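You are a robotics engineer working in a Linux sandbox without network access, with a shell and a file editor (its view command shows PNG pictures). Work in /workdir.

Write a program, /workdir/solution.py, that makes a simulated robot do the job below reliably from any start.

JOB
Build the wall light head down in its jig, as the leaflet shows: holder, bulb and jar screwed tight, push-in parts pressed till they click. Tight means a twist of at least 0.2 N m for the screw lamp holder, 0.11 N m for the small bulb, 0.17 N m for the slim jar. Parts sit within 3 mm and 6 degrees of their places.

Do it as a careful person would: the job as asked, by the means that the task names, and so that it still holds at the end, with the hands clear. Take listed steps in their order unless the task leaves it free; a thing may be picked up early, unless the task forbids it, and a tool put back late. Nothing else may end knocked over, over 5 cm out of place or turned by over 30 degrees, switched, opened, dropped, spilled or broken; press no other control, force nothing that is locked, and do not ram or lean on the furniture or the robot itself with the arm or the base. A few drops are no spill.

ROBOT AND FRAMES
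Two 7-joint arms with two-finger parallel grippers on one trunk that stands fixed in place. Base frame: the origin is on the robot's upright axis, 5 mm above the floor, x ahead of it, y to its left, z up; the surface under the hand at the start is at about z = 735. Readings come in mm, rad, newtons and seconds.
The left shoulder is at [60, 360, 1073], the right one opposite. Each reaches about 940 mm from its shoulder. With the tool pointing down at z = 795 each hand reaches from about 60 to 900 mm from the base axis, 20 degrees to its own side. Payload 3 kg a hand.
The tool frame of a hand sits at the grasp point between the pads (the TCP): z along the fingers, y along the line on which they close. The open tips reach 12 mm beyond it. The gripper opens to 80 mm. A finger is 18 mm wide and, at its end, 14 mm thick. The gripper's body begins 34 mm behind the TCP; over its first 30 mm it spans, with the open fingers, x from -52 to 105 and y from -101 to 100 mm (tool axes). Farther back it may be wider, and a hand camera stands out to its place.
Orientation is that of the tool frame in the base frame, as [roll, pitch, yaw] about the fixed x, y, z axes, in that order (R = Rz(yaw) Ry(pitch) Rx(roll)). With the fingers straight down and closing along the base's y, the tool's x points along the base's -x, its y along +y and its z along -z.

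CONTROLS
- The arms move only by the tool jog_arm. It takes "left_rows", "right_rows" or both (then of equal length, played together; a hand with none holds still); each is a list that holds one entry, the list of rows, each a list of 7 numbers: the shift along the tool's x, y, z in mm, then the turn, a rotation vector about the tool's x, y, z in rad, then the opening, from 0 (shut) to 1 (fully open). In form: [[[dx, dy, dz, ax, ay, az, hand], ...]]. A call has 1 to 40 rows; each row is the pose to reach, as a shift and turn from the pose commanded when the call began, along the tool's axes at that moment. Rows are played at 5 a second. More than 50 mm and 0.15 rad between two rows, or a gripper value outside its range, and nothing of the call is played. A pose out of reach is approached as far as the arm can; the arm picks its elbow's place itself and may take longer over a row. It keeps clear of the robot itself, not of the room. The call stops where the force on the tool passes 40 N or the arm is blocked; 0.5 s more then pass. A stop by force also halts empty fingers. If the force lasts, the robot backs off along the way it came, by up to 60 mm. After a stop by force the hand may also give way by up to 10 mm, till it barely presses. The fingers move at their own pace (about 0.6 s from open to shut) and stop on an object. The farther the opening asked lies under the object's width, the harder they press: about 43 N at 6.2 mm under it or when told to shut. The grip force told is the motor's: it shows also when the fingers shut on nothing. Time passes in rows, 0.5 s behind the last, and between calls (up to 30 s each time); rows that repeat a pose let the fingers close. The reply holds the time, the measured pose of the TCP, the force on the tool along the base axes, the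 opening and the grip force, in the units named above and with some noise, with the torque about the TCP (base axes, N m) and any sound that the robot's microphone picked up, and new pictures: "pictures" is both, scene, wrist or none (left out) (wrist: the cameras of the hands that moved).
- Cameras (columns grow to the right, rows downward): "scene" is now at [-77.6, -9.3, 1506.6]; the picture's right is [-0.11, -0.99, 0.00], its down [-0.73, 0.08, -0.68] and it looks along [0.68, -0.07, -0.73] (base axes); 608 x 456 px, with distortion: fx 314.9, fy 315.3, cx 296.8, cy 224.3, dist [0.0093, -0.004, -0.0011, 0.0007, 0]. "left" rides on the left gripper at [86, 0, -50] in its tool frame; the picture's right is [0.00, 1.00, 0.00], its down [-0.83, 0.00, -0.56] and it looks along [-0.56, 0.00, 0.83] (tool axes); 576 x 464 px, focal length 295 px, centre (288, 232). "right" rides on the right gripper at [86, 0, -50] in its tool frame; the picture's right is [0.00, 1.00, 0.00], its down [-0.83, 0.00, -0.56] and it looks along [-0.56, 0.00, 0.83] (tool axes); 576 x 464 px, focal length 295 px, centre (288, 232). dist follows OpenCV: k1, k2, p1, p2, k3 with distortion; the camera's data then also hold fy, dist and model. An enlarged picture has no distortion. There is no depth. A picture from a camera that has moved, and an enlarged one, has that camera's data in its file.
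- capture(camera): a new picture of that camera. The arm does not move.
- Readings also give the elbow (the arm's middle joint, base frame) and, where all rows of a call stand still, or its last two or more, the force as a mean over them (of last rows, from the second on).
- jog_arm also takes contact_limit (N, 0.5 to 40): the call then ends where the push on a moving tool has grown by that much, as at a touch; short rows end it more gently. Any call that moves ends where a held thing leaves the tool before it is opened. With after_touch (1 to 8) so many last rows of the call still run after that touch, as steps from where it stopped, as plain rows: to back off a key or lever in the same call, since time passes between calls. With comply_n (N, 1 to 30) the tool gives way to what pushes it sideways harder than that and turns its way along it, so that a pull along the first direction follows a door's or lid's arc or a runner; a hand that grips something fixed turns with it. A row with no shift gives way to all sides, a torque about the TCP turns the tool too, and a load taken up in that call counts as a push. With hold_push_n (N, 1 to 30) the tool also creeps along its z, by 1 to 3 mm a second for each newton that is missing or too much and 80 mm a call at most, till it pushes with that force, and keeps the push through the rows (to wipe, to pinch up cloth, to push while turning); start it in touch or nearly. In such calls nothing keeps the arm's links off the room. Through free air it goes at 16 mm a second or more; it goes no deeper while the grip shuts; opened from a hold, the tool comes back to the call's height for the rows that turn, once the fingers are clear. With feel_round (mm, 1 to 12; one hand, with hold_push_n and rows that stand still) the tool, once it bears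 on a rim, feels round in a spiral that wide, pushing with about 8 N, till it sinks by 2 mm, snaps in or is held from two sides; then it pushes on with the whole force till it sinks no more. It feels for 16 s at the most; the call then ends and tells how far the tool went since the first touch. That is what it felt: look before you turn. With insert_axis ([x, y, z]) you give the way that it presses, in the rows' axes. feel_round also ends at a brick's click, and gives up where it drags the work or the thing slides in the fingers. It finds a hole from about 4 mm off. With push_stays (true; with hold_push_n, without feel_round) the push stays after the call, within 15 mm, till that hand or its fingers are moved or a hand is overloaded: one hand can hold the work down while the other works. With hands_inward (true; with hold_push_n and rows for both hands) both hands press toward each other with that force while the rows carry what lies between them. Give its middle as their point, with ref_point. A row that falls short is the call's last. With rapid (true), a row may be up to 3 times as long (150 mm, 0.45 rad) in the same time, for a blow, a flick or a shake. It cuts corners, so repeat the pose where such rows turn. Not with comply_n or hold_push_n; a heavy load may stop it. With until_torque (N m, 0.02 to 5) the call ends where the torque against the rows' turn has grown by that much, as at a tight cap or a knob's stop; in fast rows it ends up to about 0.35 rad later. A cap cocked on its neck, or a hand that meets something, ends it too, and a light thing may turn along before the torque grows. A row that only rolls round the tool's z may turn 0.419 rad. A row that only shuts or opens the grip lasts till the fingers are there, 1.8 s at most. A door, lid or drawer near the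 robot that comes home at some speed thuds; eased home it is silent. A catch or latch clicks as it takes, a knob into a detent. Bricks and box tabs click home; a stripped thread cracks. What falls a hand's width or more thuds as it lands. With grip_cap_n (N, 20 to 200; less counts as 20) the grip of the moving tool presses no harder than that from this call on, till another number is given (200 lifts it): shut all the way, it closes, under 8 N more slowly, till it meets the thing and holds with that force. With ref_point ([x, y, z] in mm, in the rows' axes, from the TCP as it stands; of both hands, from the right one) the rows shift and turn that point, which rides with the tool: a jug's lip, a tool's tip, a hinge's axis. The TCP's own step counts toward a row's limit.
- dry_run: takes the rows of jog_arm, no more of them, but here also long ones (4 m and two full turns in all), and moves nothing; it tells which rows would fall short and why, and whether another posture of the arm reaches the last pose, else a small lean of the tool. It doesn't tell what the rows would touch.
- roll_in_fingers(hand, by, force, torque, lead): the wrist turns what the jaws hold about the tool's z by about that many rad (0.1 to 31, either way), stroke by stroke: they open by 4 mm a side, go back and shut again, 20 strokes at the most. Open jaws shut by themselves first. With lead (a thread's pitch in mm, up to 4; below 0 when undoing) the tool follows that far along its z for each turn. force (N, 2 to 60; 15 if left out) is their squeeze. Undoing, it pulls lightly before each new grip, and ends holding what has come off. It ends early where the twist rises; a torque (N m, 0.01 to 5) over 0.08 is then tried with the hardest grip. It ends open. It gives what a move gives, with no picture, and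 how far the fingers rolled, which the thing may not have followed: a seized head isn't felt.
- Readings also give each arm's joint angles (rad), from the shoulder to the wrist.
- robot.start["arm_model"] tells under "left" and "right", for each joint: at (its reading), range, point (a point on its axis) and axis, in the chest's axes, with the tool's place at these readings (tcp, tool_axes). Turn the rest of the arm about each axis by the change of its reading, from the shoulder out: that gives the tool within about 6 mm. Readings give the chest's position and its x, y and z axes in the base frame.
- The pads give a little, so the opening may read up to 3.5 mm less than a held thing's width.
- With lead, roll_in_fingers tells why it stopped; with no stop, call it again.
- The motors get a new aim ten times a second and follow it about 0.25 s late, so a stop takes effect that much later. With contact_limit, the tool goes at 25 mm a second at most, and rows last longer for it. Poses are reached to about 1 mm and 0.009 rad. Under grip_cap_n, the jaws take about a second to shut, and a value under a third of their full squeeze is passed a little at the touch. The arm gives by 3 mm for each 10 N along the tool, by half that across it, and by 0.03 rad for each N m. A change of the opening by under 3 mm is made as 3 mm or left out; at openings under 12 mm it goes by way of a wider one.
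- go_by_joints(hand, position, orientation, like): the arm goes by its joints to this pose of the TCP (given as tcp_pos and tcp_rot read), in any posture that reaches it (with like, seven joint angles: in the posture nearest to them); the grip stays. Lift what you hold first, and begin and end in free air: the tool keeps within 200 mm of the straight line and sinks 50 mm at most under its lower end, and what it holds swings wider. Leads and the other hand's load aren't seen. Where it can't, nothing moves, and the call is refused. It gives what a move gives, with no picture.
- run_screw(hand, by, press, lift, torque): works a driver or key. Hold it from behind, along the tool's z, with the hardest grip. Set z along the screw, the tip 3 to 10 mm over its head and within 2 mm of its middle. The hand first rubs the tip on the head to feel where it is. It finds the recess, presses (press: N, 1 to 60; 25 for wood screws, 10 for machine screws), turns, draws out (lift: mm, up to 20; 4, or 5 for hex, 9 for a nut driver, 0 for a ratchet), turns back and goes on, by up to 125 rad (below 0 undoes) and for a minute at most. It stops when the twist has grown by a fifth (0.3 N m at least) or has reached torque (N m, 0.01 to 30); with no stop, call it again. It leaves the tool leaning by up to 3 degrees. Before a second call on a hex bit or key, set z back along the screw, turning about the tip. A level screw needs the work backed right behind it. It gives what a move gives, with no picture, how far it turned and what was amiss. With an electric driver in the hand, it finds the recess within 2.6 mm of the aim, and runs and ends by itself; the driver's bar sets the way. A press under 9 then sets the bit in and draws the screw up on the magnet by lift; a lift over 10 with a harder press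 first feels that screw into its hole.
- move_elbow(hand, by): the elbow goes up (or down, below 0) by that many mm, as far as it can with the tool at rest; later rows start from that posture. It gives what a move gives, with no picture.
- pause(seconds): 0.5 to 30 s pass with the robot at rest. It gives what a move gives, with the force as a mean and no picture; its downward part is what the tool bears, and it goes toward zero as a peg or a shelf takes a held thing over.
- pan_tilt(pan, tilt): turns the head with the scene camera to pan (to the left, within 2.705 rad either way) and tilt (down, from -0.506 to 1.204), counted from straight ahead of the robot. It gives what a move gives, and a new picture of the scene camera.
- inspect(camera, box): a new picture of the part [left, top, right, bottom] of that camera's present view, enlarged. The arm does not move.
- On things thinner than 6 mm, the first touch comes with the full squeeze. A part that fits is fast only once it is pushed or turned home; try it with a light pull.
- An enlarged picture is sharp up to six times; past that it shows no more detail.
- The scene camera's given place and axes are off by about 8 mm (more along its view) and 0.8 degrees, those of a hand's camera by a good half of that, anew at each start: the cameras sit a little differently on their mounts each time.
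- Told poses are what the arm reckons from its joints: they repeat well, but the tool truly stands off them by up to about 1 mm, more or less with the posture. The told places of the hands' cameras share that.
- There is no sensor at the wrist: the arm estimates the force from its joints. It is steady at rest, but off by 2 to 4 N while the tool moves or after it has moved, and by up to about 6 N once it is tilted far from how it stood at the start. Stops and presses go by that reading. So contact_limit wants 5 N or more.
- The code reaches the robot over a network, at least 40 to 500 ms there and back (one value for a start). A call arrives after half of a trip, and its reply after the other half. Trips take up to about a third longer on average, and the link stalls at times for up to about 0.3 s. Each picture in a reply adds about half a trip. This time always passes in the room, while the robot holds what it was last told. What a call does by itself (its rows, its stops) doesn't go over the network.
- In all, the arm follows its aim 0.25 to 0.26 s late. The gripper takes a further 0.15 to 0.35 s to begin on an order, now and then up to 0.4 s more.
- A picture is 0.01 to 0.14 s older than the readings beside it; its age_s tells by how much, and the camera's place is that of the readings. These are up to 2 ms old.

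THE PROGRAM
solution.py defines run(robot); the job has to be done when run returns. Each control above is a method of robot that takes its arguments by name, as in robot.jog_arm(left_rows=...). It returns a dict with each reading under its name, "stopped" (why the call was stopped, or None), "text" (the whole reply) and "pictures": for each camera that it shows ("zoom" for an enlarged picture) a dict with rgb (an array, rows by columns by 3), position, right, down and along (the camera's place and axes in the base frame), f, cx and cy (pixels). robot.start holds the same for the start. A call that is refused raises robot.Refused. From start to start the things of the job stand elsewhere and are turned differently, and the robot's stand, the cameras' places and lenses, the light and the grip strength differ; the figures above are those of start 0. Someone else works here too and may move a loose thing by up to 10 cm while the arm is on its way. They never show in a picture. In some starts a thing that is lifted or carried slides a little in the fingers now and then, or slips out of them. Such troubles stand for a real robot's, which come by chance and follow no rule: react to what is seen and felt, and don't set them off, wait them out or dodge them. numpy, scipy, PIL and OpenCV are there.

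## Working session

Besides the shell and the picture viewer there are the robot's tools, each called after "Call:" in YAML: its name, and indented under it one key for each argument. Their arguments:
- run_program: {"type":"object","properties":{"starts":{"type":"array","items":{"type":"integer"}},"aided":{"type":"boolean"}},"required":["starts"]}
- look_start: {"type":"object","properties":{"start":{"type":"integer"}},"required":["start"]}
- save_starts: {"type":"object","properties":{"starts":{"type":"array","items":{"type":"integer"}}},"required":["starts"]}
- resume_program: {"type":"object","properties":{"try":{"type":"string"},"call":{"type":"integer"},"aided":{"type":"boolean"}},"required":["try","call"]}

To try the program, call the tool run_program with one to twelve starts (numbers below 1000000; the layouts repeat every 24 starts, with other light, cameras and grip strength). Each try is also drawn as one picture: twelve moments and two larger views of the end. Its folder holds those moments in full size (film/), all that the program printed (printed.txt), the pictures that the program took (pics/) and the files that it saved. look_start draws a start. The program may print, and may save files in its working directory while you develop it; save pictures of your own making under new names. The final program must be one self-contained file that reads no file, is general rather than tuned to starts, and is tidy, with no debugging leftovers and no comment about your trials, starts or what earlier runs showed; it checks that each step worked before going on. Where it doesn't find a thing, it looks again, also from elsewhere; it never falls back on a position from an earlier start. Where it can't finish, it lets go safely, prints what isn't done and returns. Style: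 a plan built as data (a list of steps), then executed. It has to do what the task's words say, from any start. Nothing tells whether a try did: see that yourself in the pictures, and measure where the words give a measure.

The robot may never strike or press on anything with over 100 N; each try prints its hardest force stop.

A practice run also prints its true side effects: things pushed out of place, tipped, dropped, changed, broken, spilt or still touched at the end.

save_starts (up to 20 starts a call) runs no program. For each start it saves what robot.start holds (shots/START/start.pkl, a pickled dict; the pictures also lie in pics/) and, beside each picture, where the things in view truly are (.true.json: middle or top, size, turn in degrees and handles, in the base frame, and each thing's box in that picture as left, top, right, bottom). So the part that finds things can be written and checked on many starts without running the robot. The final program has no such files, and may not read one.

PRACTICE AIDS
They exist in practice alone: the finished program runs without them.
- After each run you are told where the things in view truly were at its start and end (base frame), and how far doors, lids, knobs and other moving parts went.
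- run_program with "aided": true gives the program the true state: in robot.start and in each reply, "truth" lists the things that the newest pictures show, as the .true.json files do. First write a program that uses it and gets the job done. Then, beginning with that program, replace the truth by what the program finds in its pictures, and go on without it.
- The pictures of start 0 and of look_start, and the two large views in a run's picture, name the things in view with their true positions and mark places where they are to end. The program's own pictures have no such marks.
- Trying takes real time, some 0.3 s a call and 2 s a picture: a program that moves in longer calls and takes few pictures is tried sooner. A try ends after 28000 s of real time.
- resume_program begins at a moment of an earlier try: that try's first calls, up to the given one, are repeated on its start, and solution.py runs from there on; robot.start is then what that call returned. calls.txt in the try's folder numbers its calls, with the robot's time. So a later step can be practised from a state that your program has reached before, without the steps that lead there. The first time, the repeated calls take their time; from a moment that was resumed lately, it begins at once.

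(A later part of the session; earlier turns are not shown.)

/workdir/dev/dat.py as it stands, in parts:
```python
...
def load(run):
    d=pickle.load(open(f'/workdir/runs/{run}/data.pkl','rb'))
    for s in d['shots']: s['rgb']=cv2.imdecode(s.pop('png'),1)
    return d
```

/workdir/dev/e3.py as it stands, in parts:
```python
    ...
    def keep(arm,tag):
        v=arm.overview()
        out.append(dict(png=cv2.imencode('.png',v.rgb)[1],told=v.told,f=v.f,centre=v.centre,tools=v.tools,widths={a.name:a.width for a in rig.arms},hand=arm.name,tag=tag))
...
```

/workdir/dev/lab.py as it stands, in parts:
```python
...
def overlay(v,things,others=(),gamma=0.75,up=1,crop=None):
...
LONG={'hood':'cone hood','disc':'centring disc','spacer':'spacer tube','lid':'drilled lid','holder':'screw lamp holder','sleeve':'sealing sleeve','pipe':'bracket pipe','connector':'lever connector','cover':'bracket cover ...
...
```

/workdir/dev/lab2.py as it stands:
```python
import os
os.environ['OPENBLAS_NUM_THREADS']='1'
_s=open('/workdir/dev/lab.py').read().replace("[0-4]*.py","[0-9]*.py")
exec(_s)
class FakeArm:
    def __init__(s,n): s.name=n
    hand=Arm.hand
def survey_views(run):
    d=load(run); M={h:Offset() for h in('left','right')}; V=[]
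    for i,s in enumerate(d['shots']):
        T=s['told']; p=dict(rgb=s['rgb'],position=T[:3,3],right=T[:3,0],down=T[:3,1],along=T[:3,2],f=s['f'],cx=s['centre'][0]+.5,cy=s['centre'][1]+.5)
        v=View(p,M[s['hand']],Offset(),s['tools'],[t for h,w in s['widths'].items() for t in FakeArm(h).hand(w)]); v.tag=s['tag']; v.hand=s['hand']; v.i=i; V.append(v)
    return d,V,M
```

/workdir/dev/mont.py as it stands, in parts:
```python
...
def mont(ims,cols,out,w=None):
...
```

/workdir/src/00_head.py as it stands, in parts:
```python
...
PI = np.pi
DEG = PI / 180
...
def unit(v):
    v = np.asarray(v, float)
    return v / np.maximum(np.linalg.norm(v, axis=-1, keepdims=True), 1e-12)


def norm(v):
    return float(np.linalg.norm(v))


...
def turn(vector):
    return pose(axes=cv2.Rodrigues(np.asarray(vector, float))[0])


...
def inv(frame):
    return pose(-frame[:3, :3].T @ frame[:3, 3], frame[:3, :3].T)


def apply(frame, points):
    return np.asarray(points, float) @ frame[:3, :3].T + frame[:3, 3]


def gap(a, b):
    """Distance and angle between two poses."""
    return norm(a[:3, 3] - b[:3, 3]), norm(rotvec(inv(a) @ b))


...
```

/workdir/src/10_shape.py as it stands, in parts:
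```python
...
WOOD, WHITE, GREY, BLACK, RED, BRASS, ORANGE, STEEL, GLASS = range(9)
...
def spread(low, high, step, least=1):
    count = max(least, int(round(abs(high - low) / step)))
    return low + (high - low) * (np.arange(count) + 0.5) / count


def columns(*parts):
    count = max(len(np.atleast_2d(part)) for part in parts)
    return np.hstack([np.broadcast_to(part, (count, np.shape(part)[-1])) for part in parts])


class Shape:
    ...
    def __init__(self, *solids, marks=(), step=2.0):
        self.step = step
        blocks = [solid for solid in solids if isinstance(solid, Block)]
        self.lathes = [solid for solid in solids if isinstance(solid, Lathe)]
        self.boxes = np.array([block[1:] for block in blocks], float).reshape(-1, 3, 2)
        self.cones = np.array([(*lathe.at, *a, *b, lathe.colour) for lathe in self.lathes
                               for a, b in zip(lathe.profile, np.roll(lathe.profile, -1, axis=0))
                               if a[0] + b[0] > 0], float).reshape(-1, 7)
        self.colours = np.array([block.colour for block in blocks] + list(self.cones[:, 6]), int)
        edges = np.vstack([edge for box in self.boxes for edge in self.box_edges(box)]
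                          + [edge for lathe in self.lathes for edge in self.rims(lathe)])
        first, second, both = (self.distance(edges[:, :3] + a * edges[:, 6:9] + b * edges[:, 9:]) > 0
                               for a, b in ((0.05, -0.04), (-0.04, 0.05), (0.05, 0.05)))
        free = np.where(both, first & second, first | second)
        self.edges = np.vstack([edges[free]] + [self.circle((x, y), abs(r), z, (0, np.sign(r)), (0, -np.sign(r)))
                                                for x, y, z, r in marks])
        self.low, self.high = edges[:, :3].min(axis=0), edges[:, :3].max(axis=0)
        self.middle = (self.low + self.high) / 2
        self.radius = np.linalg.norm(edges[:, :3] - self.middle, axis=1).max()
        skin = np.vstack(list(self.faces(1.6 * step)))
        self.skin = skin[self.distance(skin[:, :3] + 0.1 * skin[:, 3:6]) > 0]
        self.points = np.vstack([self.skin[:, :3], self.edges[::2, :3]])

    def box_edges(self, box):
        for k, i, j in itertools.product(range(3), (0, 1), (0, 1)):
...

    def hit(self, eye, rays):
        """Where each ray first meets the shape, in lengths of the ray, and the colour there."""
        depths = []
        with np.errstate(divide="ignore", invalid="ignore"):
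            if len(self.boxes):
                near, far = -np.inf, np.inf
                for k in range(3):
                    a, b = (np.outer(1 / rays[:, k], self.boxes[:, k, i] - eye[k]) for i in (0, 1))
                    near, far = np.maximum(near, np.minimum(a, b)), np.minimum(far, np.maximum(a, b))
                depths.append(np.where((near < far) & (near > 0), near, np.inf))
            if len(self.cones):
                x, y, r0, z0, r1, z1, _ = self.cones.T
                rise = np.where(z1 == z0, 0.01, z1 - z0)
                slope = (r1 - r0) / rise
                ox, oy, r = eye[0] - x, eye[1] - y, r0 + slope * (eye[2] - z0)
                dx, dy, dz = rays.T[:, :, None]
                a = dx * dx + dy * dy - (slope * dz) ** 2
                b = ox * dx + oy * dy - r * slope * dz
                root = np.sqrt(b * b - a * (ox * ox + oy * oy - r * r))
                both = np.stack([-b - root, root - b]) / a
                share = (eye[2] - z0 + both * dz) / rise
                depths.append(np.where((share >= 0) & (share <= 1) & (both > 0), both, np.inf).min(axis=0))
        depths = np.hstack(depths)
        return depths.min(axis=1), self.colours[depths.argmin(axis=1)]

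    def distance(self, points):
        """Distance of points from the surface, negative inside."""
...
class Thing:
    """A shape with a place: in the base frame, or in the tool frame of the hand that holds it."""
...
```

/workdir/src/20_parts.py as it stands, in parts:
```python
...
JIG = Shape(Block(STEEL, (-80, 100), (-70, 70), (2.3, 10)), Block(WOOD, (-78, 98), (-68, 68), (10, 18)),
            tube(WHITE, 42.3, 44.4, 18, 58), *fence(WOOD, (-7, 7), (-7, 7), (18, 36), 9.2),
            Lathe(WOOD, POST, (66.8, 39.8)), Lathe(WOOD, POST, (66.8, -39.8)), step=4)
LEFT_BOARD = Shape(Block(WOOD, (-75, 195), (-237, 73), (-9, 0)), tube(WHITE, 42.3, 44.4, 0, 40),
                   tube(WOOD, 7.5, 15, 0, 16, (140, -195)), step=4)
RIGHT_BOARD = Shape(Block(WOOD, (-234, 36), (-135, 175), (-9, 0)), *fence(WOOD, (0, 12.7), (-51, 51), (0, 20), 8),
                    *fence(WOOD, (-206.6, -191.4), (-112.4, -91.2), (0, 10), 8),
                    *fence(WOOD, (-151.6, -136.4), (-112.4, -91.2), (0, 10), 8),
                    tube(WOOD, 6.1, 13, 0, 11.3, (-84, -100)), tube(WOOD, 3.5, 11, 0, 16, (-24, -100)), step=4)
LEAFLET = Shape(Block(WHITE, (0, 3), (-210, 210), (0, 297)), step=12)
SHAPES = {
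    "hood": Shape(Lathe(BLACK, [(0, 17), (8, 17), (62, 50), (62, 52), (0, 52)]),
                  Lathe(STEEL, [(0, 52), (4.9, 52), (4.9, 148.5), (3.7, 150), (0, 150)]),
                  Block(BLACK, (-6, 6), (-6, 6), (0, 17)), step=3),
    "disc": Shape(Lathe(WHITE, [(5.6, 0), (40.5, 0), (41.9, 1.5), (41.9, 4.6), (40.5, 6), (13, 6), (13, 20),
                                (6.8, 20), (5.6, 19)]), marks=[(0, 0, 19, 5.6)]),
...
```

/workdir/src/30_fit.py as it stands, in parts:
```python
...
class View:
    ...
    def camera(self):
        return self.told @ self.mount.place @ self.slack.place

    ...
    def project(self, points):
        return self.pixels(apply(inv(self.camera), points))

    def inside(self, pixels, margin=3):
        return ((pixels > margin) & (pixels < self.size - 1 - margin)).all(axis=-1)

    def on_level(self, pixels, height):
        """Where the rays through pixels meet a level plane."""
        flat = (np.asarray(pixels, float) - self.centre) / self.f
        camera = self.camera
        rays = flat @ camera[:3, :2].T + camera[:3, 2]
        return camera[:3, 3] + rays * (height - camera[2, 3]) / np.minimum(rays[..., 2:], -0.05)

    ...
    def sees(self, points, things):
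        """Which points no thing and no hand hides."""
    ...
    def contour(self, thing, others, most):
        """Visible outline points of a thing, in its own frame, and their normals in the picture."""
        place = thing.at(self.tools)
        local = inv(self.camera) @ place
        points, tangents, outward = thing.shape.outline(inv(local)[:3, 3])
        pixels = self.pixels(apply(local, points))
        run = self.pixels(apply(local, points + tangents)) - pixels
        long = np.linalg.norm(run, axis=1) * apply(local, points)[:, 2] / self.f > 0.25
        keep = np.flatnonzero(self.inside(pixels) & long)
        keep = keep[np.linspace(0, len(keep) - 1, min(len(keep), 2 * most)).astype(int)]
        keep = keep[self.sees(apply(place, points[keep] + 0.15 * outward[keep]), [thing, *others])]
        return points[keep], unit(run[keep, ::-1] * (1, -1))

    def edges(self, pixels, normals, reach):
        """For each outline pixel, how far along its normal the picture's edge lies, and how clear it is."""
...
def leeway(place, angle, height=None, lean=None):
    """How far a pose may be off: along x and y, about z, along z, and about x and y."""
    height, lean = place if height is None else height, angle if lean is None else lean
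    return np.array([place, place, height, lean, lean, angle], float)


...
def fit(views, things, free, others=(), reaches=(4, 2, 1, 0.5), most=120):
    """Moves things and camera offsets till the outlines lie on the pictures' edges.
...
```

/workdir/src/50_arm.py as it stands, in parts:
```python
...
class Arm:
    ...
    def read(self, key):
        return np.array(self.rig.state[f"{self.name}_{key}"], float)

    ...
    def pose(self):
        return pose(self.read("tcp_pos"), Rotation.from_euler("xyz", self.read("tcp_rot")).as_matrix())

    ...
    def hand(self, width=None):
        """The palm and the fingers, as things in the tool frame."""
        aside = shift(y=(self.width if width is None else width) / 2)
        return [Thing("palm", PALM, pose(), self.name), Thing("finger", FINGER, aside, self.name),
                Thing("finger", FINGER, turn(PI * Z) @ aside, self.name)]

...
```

```bash
cd /workdir && cat > dev/s2.py <<'E'
exec(open('/workdir/dev/lab2.py').read())
def tones(rgb):
    l=np.log(cv2.blur(rgb,(3,3)).astype('f4')+8)
    return np.stack([l[...,1],l[...,0]-l[...,1],l[...,1]-l[...,2]],-1)
S={}
for r in range(12):
    d,V,M=survey_views(f'010_start{r}'); F=pickle.load(open(f'runs/010_start{r}/fit.pkl','rb'))
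    for h in M: M[h].place=F['M'][h]
    T=[Thing(n,SHAPES.get(n,JIG),p) for n,p,s in F['things'] if s>0.45]
    for v in V:
        if v.tag not in 'AC': continue
        t=tones(v.rgb); u=t[::8,::8].reshape(-1,3); w=np.median(u[(u[:,1]>0.05)&(u[:,2]>0.08)],axis=0)
        S.setdefault('wood_abs',[]).append(w[None]); 
        g=np.array([(x,y,d['truth'][0]['centre'][2]-49) for x in np.arange(-200,150,10) for y in np.arange(-450,450,10)])+np.r_[d['truth'][0]['centre'][:2],0]
        px=v.project(g); k=v.inside(px); k[k]=v.sees(g[k],T); px=px[k].round().astype(int); S.setdefault('ground',[]).append(t[px[:,1],px[:,0]]-w)
        for th in T:
            sk=th.shape.skin[::max(1,len(th.shape.skin)//400)]; P=apply(th.place,sk[:,:3]); N=sk[:,3:6]@th.place[:3,:3].T
            px=v.project(P); k=v.inside(px)&((unit(v.camera[:3,3]-P)*N).sum(1)>0.4)
            if k.sum()==0: continue
            k[k]=v.sees(P[k],T); px=px[k].round().astype(int)
            for c in set(sk[k,6]): 
                m=sk[k,6]==c; S.setdefault(f'{th.name}{int(c)}',[]).append(t[px[m,1],px[m,0]]-w)
                if th.name=='disc': S.setdefault('disc_abs',[]).append(np.median(t[px[m,1],px[m,0]],axis=0)[None])
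for k,l in S.items():
    a=np.vstack(l); q=np.percentile(a,[3,15,50,85,97],axis=0); print(f'{k:11}',len(a),'L',q[:,0],'rg',q[:,1],'gb',q[:,2])
E
python3 dev/s2.py
```

```text
wood_abs    48 L [4.72 4.82 4.96 5.07 5.16] rg [0.08 0.1  0.14 0.16 0.18] gb [0.16 0.18 0.19 0.22 0.24]
ground      68564 L [-0.72 -0.22  0.05  0.21  0.32] rg [-0.1  -0.02  0.    0.02  0.05] gb [-0.14 -0.03  0.01  0.09  0.11]
jig0        3268 L [-1.1  -0.46  0.09  0.26  0.36] rg [-0.05 -0.02  0.01  0.03  0.08] gb [-0.01  0.04  0.07  0.1   0.15]
jig1        910 L [-0.69 -0.37  0.06  0.42  0.54] rg [-0.17 -0.15 -0.13 -0.1  -0.07] gb [-0.2  -0.18 -0.16 -0.1  -0.07]
jig7        117 L [-0.74 -0.59 -0.46 -0.23  0.18] rg [-0.1  -0.06 -0.03 -0.    0.01] gb [-0.15 -0.11 -0.05 -0.01 -0.  ]
hood3       3604 L [-0.91 -0.8  -0.46 -0.05  0.03] rg [-0.13 -0.12 -0.1  -0.09 -0.08] gb [-0.21 -0.19 -0.17 -0.15 -0.14]
hood7       307 L [-1.41 -1.14 -0.55  0.11  0.71] rg [-0.16 -0.14 -0.1  -0.05 -0.02] gb [-0.22 -0.19 -0.14 -0.04  0.  ]
disc1       11721 L [-0.15  0.34  0.47  0.61  0.69] rg [-0.15 -0.14 -0.13 -0.12 -0.09] gb [-0.22 -0.19 -0.18 -0.16 -0.12]
disc_abs    73 L [5.22 5.33 5.45 5.55 5.57] rg [-0.04  0.    0.    0.04  0.05] gb [-0.01  0.    0.02  0.04  0.05]
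spacer2     1510 L [-1.67 -0.8  -0.42  0.13  0.35] rg [-0.16 -0.13 -0.11 -0.08 -0.04] gb [-0.23 -0.2  -0.17 -0.13 -0.08]
lid5        3301 L [-0.83 -0.63 -0.33  0.18  0.64] rg [-0.11  0.    0.04  0.12  0.17] gb [-0.07  0.38  0.51  0.7   1.09]
sleeve4     2649 L [-2.18 -1.73 -0.89 -0.59 -0.47] rg [0.47 0.57 0.62 0.67 0.74] gb [-0.09 -0.06 -0.03  0.02  0.07]
holder1     2150 L [-0.52 -0.05  0.38  0.52  0.62] rg [-0.13 -0.12 -0.11 -0.07 -0.03] gb [-0.18 -0.16 -0.12 -0.07 -0.03]
bulb1       2299 L [-0.04  0.27  0.42  0.54  0.66] rg [-0.14 -0.13 -0.12 -0.1  -0.07] gb [-0.22 -0.19 -0.16 -0.12 -0.08]
bulb7       529 L [-0.58 -0.38 -0.07  0.34  0.54] rg [-0.16 -0.14 -0.11 -0.03  0.01] gb [-0.2  -0.17 -0.13 -0.02  0.05]
pipe3       1699 L [-2.18 -1.64 -1.12 -0.85 -0.3 ] rg [-0.16 -0.13 -0.09 -0.05 -0.01] gb [-0.26 -0.21 -0.17 -0.11 -0.02]
collar3     3772 L [-1.6  -1.21 -0.64 -0.42 -0.23] rg [-0.15 -0.12 -0.1  -0.08 -0.04] gb [-0.23 -0.2  -0.18 -0.15 -0.07]
plate3      2049 L [-1.7  -1.33 -1.01 -0.5  -0.16] rg [-0.14 -0.12 -0.1  -0.01  0.07] gb [-0.23 -0.21 -0.18 -0.04  0.11]
connector1  6450 L [-0.42 -0.09  0.32  0.4   0.43] rg [-0.15 -0.14 -0.13 -0.1   0.17] gb [-0.21 -0.2  -0.18 -0.15  0.09]
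connector6  908 L [-1.12 -0.81 -0.27  0.07  0.27] rg [-0.13  0.03  0.29  0.45  0.54] gb [-0.18 -0.08  0.29  0.49  0.62]
cover3      3067 L [-1.6  -1.11 -0.68 -0.36 -0.2 ] rg [-0.15 -0.12 -0.09 -0.07 -0.03] gb [-0.24 -0.21 -0.17 -0.13 -0.05]
pipe1       160 L [-0.91 -0.48  0.09  0.35  0.43] rg [-0.19 -0.17 -0.13 -0.12 -0.11] gb [-0.21 -0.19 -0.17 -0.15 -0.14]
jar8        1574 L [-0.39 -0.09  0.05  0.17  0.3 ] rg [-0.08 -0.04 -0.03 -0.01  0.  ] gb [-0.12 -0.06 -0.01  0.03  0.05]
```

```bash
cd /workdir && cat > src/35_search.py <<'E'


# ---------------------------------------------------------------- searching pictures for a shape

BEARINGS = 8


def ramp(value, zero, one):
    return np.clip((value - zero) / (one - zero), 0, 1)


class Clues:
    """How well each spot of an overview suits each colour and each direction of edge."""

    def __init__(self, view):
        self.view = view
        red, green, blue = cv2.split(np.log(cv2.GaussianBlur(view.rgb.astype(np.float32), (0, 0), 1.3) + 8))
        tones = cv2.merge([green, red - green, green - blue])[::2, ::2]
        warm = tones[(tones[..., 1] > 0.04) & (tones[..., 2] > 0.08)]
        light, redness, yellowness = cv2.split(tones - np.median(warm[::7] if len(warm) else tones[0], axis=0))
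        plain = ramp(redness + yellowness, -0.09, -0.19)
        colours = {WHITE: plain * ramp(light, -0.6, 0), GREY: plain * ramp(light, 0.55, 0.3), STEEL: plain,
                   BLACK: np.maximum(plain * ramp(light, 0.2, -0.1), ramp(light, -1, -1.4)),
                   RED: ramp(redness - yellowness, 0.25, 0.45), BRASS: ramp(yellowness - redness, 0.16, 0.28),
                   ORANGE: ramp(np.minimum(redness, yellowness), 0.08, 0.2)}
        colours[WOOD] = colours[GLASS] = 1 - np.max(list(colours.values()), axis=0)
        self.colours = np.array([colours[key] for key in sorted(colours)], np.float16)
        slopes = [cv2.Sobel(tone, -1, 1, 0) + 1j * cv2.Sobel(tone, -1, 0, 1) for tone in (red, green, blue)]
        squared = sum(slope ** 2 for slope in slopes)
        power = np.abs(squared) + 1e-9
        strength = power ** 2 / (power ** 2 + max(14 * np.median(power[::4, ::4]), 0.02) ** 2)
        self.edges = {0: [np.uint8(255 * strength * ramp(np.real(squared * np.exp(-2j * PI * k / BEARINGS)) / power,
                                                         0.65, 0.88)) for k in range(BEARINGS)]}
        self.free = None

    def near_edges(self, level):
        """For each direction, the strongest edge round each spot, in a picture shrunk by 2 ** level."""
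        if level not in self.edges:
            size = 2 ** level
            square = np.ones((size * 3 // 2 | 1,) * 2, np.uint8)
            self.edges[level] = np.array([cv2.blur(cv2.dilate(cv2.blur(edges, (3, 3)), square), (size + 1,) * 2)
                                          [::size, ::size] for edges in self.edges[0]])
        return self.edges[level]

    def leave_out(self, things, height):
        """Marks the spots that known things or the hands cover."""
        grid = np.stack(np.meshgrid(*(np.arange(0, side, 8) for side in self.view.size)), axis=-1)
        free = self.view.sees(self.view.on_level(grid.reshape(-1, 2), height), things).reshape(grid.shape[:2])
        self.free = cv2.erode(np.uint8(free), np.ones((3, 3), np.uint8), borderValue=0)[None]

    def read(self, maps, layers, pixels):
        scale = round(self.view.size[0] / maps.shape[2])
        column = np.clip((pixels[..., 0] / scale + 0.5).astype(int), 0, maps.shape[2] - 1)
        row = np.clip((pixels[..., 1] / scale + 0.5).astype(int), 0, maps.shape[1] - 1)
        return maps[layers, row, column]

    def tally(self, shape, place, shifts, tolerance):
        """For each shift of a shape: outline found, outline in sight, colour found, colour in sight."""
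        view = self.view
        local = inv(view.camera) @ place
        outline, tangents, skin, colours = shape.looks(inv(local)[:3, 3])
        shifts = (shifts @ view.camera[:3, :3]).astype(np.float32)[:, None]
        run = view.pixels(apply(local, outline + tangents)) - view.pixels(apply(local, outline))
        bearings = np.round(np.arctan2(run[:, 0], -run[:, 1]) / PI * BEARINGS).astype(int) % BEARINGS
        level = int(np.clip(np.round(np.log2(1.3 * tolerance * view.f / max(local[2, 3], 50))), 1, 5))
        sums = []
        for points, maps, layers, full in ((outline, self.near_edges(level), bearings, 255),
                                           (skin, self.colours, colours, 1)):
            pixels = view.pixels(apply(local, points).astype(np.float32) + shifts)
            free = self.read(self.free, 0, pixels)
            sums += [(self.read(maps, layers, pixels) * free).mean(axis=1) / full, free.mean(axis=1)]
        return np.array(sums)


def merits(clues, shape, place, shifts, tolerance):
    """Shares of the outline and of the colours that the pictures bear out, for each shift of a shape."""
    outline, outline_seen, colour, colour_seen = sum(clue.tally(shape, place, shifts, tolerance) for clue in clues)
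    return outline / (outline_seen + 0.3), colour / (colour_seen + 0.3)


def resting(shape, attitude, point):
    """The pose of a shape that lies on point in the given attitude."""
    middle = apply(attitude, shape.middle)
    return pose(point - np.array([*middle[:2], apply(attitude, shape.points)[:, 2].min()]), attitude)


def candidates(clues, shape, attitudes, spots, cell, count):
    """The poses, in square cells round the spots, in which a shape suits the pictures best."""
    step = max(3.0, shape.radius / 11)
    ticks = spread(-cell / 2, cell / 2, step)
    shifts = np.array(list(itertools.product(ticks, ticks, [0])))
    colour = np.bincount(shape.skin[:, 6].astype(int)).argmax()
    around = spots[:, None] + shifts * (1 + shape.radius / cell) + min(shape.high - shape.low) / 2 * Z
    shown, seen = 0, 0
    for clue in clues:
        pixels = clue.view.project(around)
        free = clue.read(clue.free, 0, pixels)
        shown, seen = shown + clue.read(clue.colours, colour, pixels) * free, seen + free
    found = []
    for spot in spots[(shown > 0.5 * seen + 0.2).sum(axis=1) > 2]:
        near = sorted(clues, key=lambda clue: clue.view.remoteness(spot))[:3]
        for attitude in attitudes:
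            same_all_round = not len(shape.boxes) and abs(attitude[2, 2]) > 0.99
            rest = resting(shape, attitude, np.zeros(3))
            for yaw in [0] if same_all_round else spread(0, 2 * PI, 1.6 * step / shape.radius):
                place = pose(spot) @ turn(yaw * Z) @ rest
                outline, colours = merits(near, shape, place, shifts, 0.7 * step)
                merit = outline * (0.3 + colours)
                found.append((merit.max(), pose(shifts[merit.argmax()]) @ place))
    best = []
    for _, place in sorted(found, key=lambda entry: -entry[0]):
        apart = [gap(place @ pose(shape.middle), other @ pose(shape.middle)) for other in best]
        if all(distance > 3 * step or angle > 0.5 for distance, angle in apart):
            best.append(place)
            if len(best) == count:
                break
    return best
E
python3 - <<'E'
s=open('/workdir/src/10_shape.py').read()
s=s.replace('''        self.points = np.vstack([self.skin[:, :3], self.edges[::2, :3]])
''','''        self.points = np.vstack([self.skin[:, :3], self.edges[::2, :3]])
        self.known_looks = {}
''')
s=s.replace('''    def hit(self, eye, rays):''','''    def looks(self, eye):
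        """A sample of what shows from about that side: outline points, their tangents, skin points, their colours."""
        key = tuple(np.round(6 * unit(eye - self.middle)))
        if key not in self.known_looks:
            eye = self.middle + 400 * unit(np.add(key, 0.01))
            points, tangents, outward = self.outline(eye)
            skin = self.skin[(unit(eye - self.skin[:, :3]) * self.skin[:, 3:6]).sum(axis=1) > 0.3]
            rim, face = sample(len(points), 200), sample(len(skin), 100)
            rim = rim[self.hit(eye, points[rim] + 0.15 * outward[rim] - eye)[0] > 0.998]
            face = face[self.hit(eye, skin[face, :3] - eye)[0] > 0.998]
            rim, face = rim[sample(len(rim), 56)], face[sample(len(face), 32)]
            self.known_looks[key] = points[rim], tangents[rim], skin[face, :3], skin[face, 6].astype(int)
        return self.known_looks[key]

    def hit(self, eye, rays):''')
s=s.replace('''def columns(*parts):''','''def sample(count, most):
    """Up to most indices, scattered evenly over count."""
    return np.arange(count) if count <= most else (np.arange(most) * 0.618034 % 1 * count).astype(int)


def columns(*parts):''')
open('/workdir/src/10_shape.py','w').write(s)
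s=open('/workdir/src/30_fit.py').read()
s=s.replace('''    def on_level(self''','''    def remoteness(self, point):
        """The distance of a point from the camera, and much more if it is not well in the picture."""
        return norm(point - self.camera[:3, 3]) + 1000 * (not self.inside(self.project(point), 20))

    def on_level(self''')
s=s.replace("keep = keep[np.linspace(0, len(keep) - 1, min(len(keep), 2 * most)).astype(int)]","keep = keep[sample(len(keep), 2 * most)]")
open('/workdir/src/30_fit.py','w').write(s)
E
cat > dev/s3.py <<'E'
exec(open('/workdir/dev/lab2.py').read())
def tip(*a): return [turn(x*DEG*X) for x in a]
ATT=dict(hood=tip(0),pipe=tip(0),disc=tip(0),plate=tip(0),collar=tip(0),cover=tip(0),lid=tip(0),sleeve=tip(0),bulb=tip(0,78),holder=tip(0,90),spacer=tip(0,90),connector=tip(0,90)+[turn(PI/2*Y)],grommet=tip(0,85),pin=tip(0,80,180),jar=tip(0,90))
for r in map(int,sys.argv[1:]):
    d,V,M=survey_views(f'010_start{r}'); F=pickle.load(open(f'runs/010_start{r}/fit.pkl','rb'))
    for h in M: M[h].place=F['M'][h]
    jig=Thing('jig',JIG,F['things'][0][1]); z0=jig.place[2,3]; known=[jig]; boards=[]
    t0=time.time(); C=[Clues(v) for v in V if v.tag in('A','B','C','J2')]; print(f'== {r} clues {time.time()-t0:.1f}s',end=' ')
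    def level(p):
        return z0+9*any(b.shape.distance(apply(inv(b.place),[[p[0],p[1],z0+4]]))[0]<0 for b in boards)
    def find(name,shape,att,xs,ys,cell=40,count=6,lean=0.15):
        t0=time.time()
        for c in C: c.leave_out(known,z0)
        spots=np.array([(x,y,level((x,y))) for x in jig.place[0,3]+spread(*xs,cell) for y in jig.place[1,3]+spread(*ys,cell)])
        res=[]; step=max(3,shape.radius/11); cs=candidates(C,shape,att,spots,cell,count); t1=time.time()
        for k,p in enumerate(cs):
            th=Thing(name,shape,p); near=sorted(C,key=lambda c:c.view.remoteness(th.middle))[:3]
            s=fit([c.view for c in near],[th],{th:leeway(step,0.15,3,lean)},known,reaches=(1.3*step,step,0.6*step+0.5,2,1.3),most=60)[0]
            col=merits(near,shape,th.place,np.zeros((1,3)),2)[1][0]
            res.append((s*(0.3+col),s,col,k,th))
        res.sort(key=lambda e:-e[0])
        if not res: print(name,'NONE',end=' | '); return
        m,s,col,k,th=res[0]
        rival=max([e[0] for e in res if norm(e[4].middle-th.middle)>15]+[0])
        e=min([norm(th.middle-t['centre']) for t in d['truth'] if t['name']==LONG.get(name)]+[99])
        print(f"{name[:4]} {s:.2f} c{col:.1f} #{k} r{rival/m:.1f} {'e%.0f'%e if e<99 or name in LONG else ''}{'!!!!' if 4<e and name in LONG else ''} {t1-t0:.0f}+{time.time()-t1:.0f}s",end=' | ')
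        return th
    boards=[find('lb',LEFT_BOARD,tip(0),(-150,100),(150,450),150,8,0.002),find('rb',RIGHT_BOARD,tip(0),(-150,100),(-450,-150),150,8,0.002)]
    lf=find('leaflet',LEAFLET,[turn(0.51*Y)],(200,450),(-150,150),150,8,0.05); known.append(lf)
    for name in ATT:
        for _ in range(1+(name in('disc','connector'))):
            th=find(name,SHAPES[name],ATT[name],(-320,240),(-520,520) if name!='jar' else (-520,0),cell=max(40,SHAPES[name].radius*1.3))
            if th: known.append(th)
    print()
    pickle.dump([(t.name,t.place) for t in known+boards],open(f'runs/010_start{r}/found.pkl','wb'))
    cv2.imwrite(f'v/s{r}.png',np.hstack([overlay(v,known+boards,gamma=1) for v in V if v.tag=='A']))
E
(python3 dev/s3.py 0 1 > /tmp/o1 2>&1 &  python3 dev/s3.py 4 7 > /tmp/o2 2>&1; wait); cat /tmp/o1 /tmp/o2
```

```text
== 0 clues 1.0s lb 0.34 c0.7 #0 r0.8  0+0s | rb 0.40 c0.7 #0 r0.7  1+0s | leaf 0.74 c0.6 #5 r0.7  0+0s | hood 0.88 c0.9 #0 r0.0 e2 5+0s | pipe 0.64 c0.8 #0 r1.0 e2 3+0s | disc 0.66 c0.9 #1 r1.0 e1 0+0s | disc 0.64 c0.9 #0 r0.1 e2 0+0s | plat 0.59 c0.8 #1 r0.7 e2 4+0s | coll 0.60 c0.9 #0 r0.1 e1 0+0s | cove 0.76 c0.8 #0 r0.4 e2 9+0s | lid 0.43 c0.6 #0 r0.2 e2 0+0s | slee 0.78 c0.9 #0 r0.1 e2 0+0s | bulb 0.58 c0.7 #0 r0.5 e1 7+0s | hold 0.80 c0.8 #1 r0.2 e1 4+0s | spac 0.77 c0.9 #0 r0.3 e2 11+0s | conn 0.64 c0.8 #3 r0.0 e2 9+0s | conn 0.49 c0.5 #0 r0.4 e2 8+0s | grom 0.63 c0.9 #0 r0.0  6+0s | pin 0.77 c0.7 #0 r0.0  2+0s | jar 0.51 c0.7 #3 r0.5 e6!!!! 7+0s | 
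== 1 clues 0.7s lb 0.46 c0.7 #0 r0.5  0+0s | rb 0.52 c0.6 #0 r0.2  0+0s | leaf 0.85 c0.6 #0 r0.4  0+0s | hood 0.82 c0.8 #5 r0.0 e1 5+0s | pipe 0.63 c0.7 #0 r0.6 e1 2+0s | disc 0.76 c0.9 #1 r1.0 e1 0+0s | disc 0.75 c0.9 #0 r0.1 e2 0+0s | plat 0.55 c0.8 #1 r0.9 e2 5+0s | coll 0.72 c0.9 #0 r0.2 e2 0+0s | cove 0.73 c0.9 #0 r0.3 e1 9+0s | lid 0.43 c0.8 #0 r0.4 e4 0+0s | slee 0.85 c0.9 #0 r0.1 e2 0+0s | bulb 0.52 c0.8 #0 r0.4 e2 9+0s | hold 0.93 c0.7 #2 r0.2 e1 6+0s | spac 0.84 c0.7 #0 r0.4 e2 9+0s | conn 0.49 c0.8 #0 r0.8 e3 13+0s | conn 0.53 c0.7 #3 r0.5 e1 12+0s | grom 0.64 c0.8 #0 r0.0  4+0s | pin 0.59 c0.6 #0 r0.7  3+0s | jar 0.55 c0.6 #3 r0.5 e1 6+0s | 
== 4 clues 1.0s lb 0.32 c0.6 #0 r0.3  0+0s | rb 0.26 c0.7 #2 r0.3  0+0s | leaf 0.85 c0.7 #2 r0.1  0+0s | hood 0.81 c0.9 #3 r0.0 e3 5+0s | pipe 0.61 c0.8 #0 r0.5 e2 3+0s | disc 0.71 c0.9 #0 r0.6 e2 0+0s | disc 0.46 c0.8 #0 r0.2 e2 0+0s | plat 0.52 c0.7 #0 r1.0 e18!!!! 4+0s | coll 0.69 c0.9 #0 r0.2 e1 0+0s | cove 0.79 c0.5 #5 r0.7 e4!!!! 6+0s | lid 0.29 c0.7 #0 r0.3 e5!!!! 0+0s | slee 0.62 c0.8 #0 r0.1 e2 0+0s | bulb 0.68 c0.8 #0 r0.3 e1 7+0s | hold 0.55 c0.6 #0 r0.4 e4 4+0s | spac 0.58 c0.8 #0 r0.8 e3 6+0s | conn 0.41 c0.6 #0 r0.9 e1 9+0s | conn 0.33 c0.7 #1 r0.6 e5!!!! 9+0s | grom 0.65 c0.8 #0 r0.0  3+0s | pin 0.43 c0.4 #0 r0.9  2+0s | jar 0.62 c0.8 #0 r0.6 e1 8+0s | 
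== 7 clues 0.7s lb 0.13 c0.6 #1 r0.8  0+0s | rb 0.58 c0.7 #0 r0.4  0+0s | leaf 0.64 c0.7 #2 r0.2  0+0s | hood 0.64 c0.9 #5 r0.0 e3 5+0s | pipe 0.63 c0.8 #0 r0.7 e2 2+0s | disc 0.76 c0.9 #0 r0.7 e1 0+0s | disc 0.53 c0.8 #0 r0.7 e2 0+0s | plat 0.61 c0.8 #0 r0.7 e1 4+0s | coll 0.70 c0.9 #0 r0.7 e1 0+0s | cove 0.73 c0.8 #0 r0.3 e2 7+0s | lid 0.41 c0.8 #0 r0.2 e8!!!! 0+0s | slee 0.80 c0.8 #0 r0.0 e2 0+0s | bulb 0.56 c0.8 #0 r0.9 e10!!!! 8+0s | hold 0.59 c0.7 #0 r0.3 e1 5+0s | spac 0.63 c0.8 #0 r0.6 e1 8+0s | conn 0.62 c0.9 #0 r0.7 e2 9+0s | conn 0.67 c0.7 #2 r0.0 e1 8+0s | grom 0.50 c0.7 #0 r0.0  3+0s | pin 0.68 c0.5 #0 r0.5  2+0s | jar 0.71 c0.9 #0 r0.6 e2 7+0s | 
```

```bash
cd /workdir && cat > /tmp/a.py <<'E'
exec(open('/workdir/dev/lab2.py').read())
ims=[]
for r in (4,7):
    d,V,M=survey_views(f'010_start{r}'); F=pickle.load(open(f'runs/010_start{r}/fit.pkl','rb'))
    for h in M: M[h].place=F['M'][h]
    S={**SHAPES,'jig':JIG,'lb':LEFT_BOARD,'rb':RIGHT_BOARD,'leaflet':LEAFLET}
    T=[Thing(n,S[n],p) for n,p in pickle.load(open(f'runs/010_start{r}/found.pkl','rb'))]
    for v in V:
        if v.tag=='A':
            im=overlay(v,T,gamma=1); b=[t for t in T if t.name==v.hand[0]+'b'][0]; c=(v.size-v.project(b.middle)).astype(int); c=np.clip(c,350,v.size-350)
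            ims.append(im[c[1]-350:c[1]+350,c[0]-350:c[0]+350])
mont(ims,2,'v/a.png')
E
python3 /tmp/a.py
```

```text
(no output)
```

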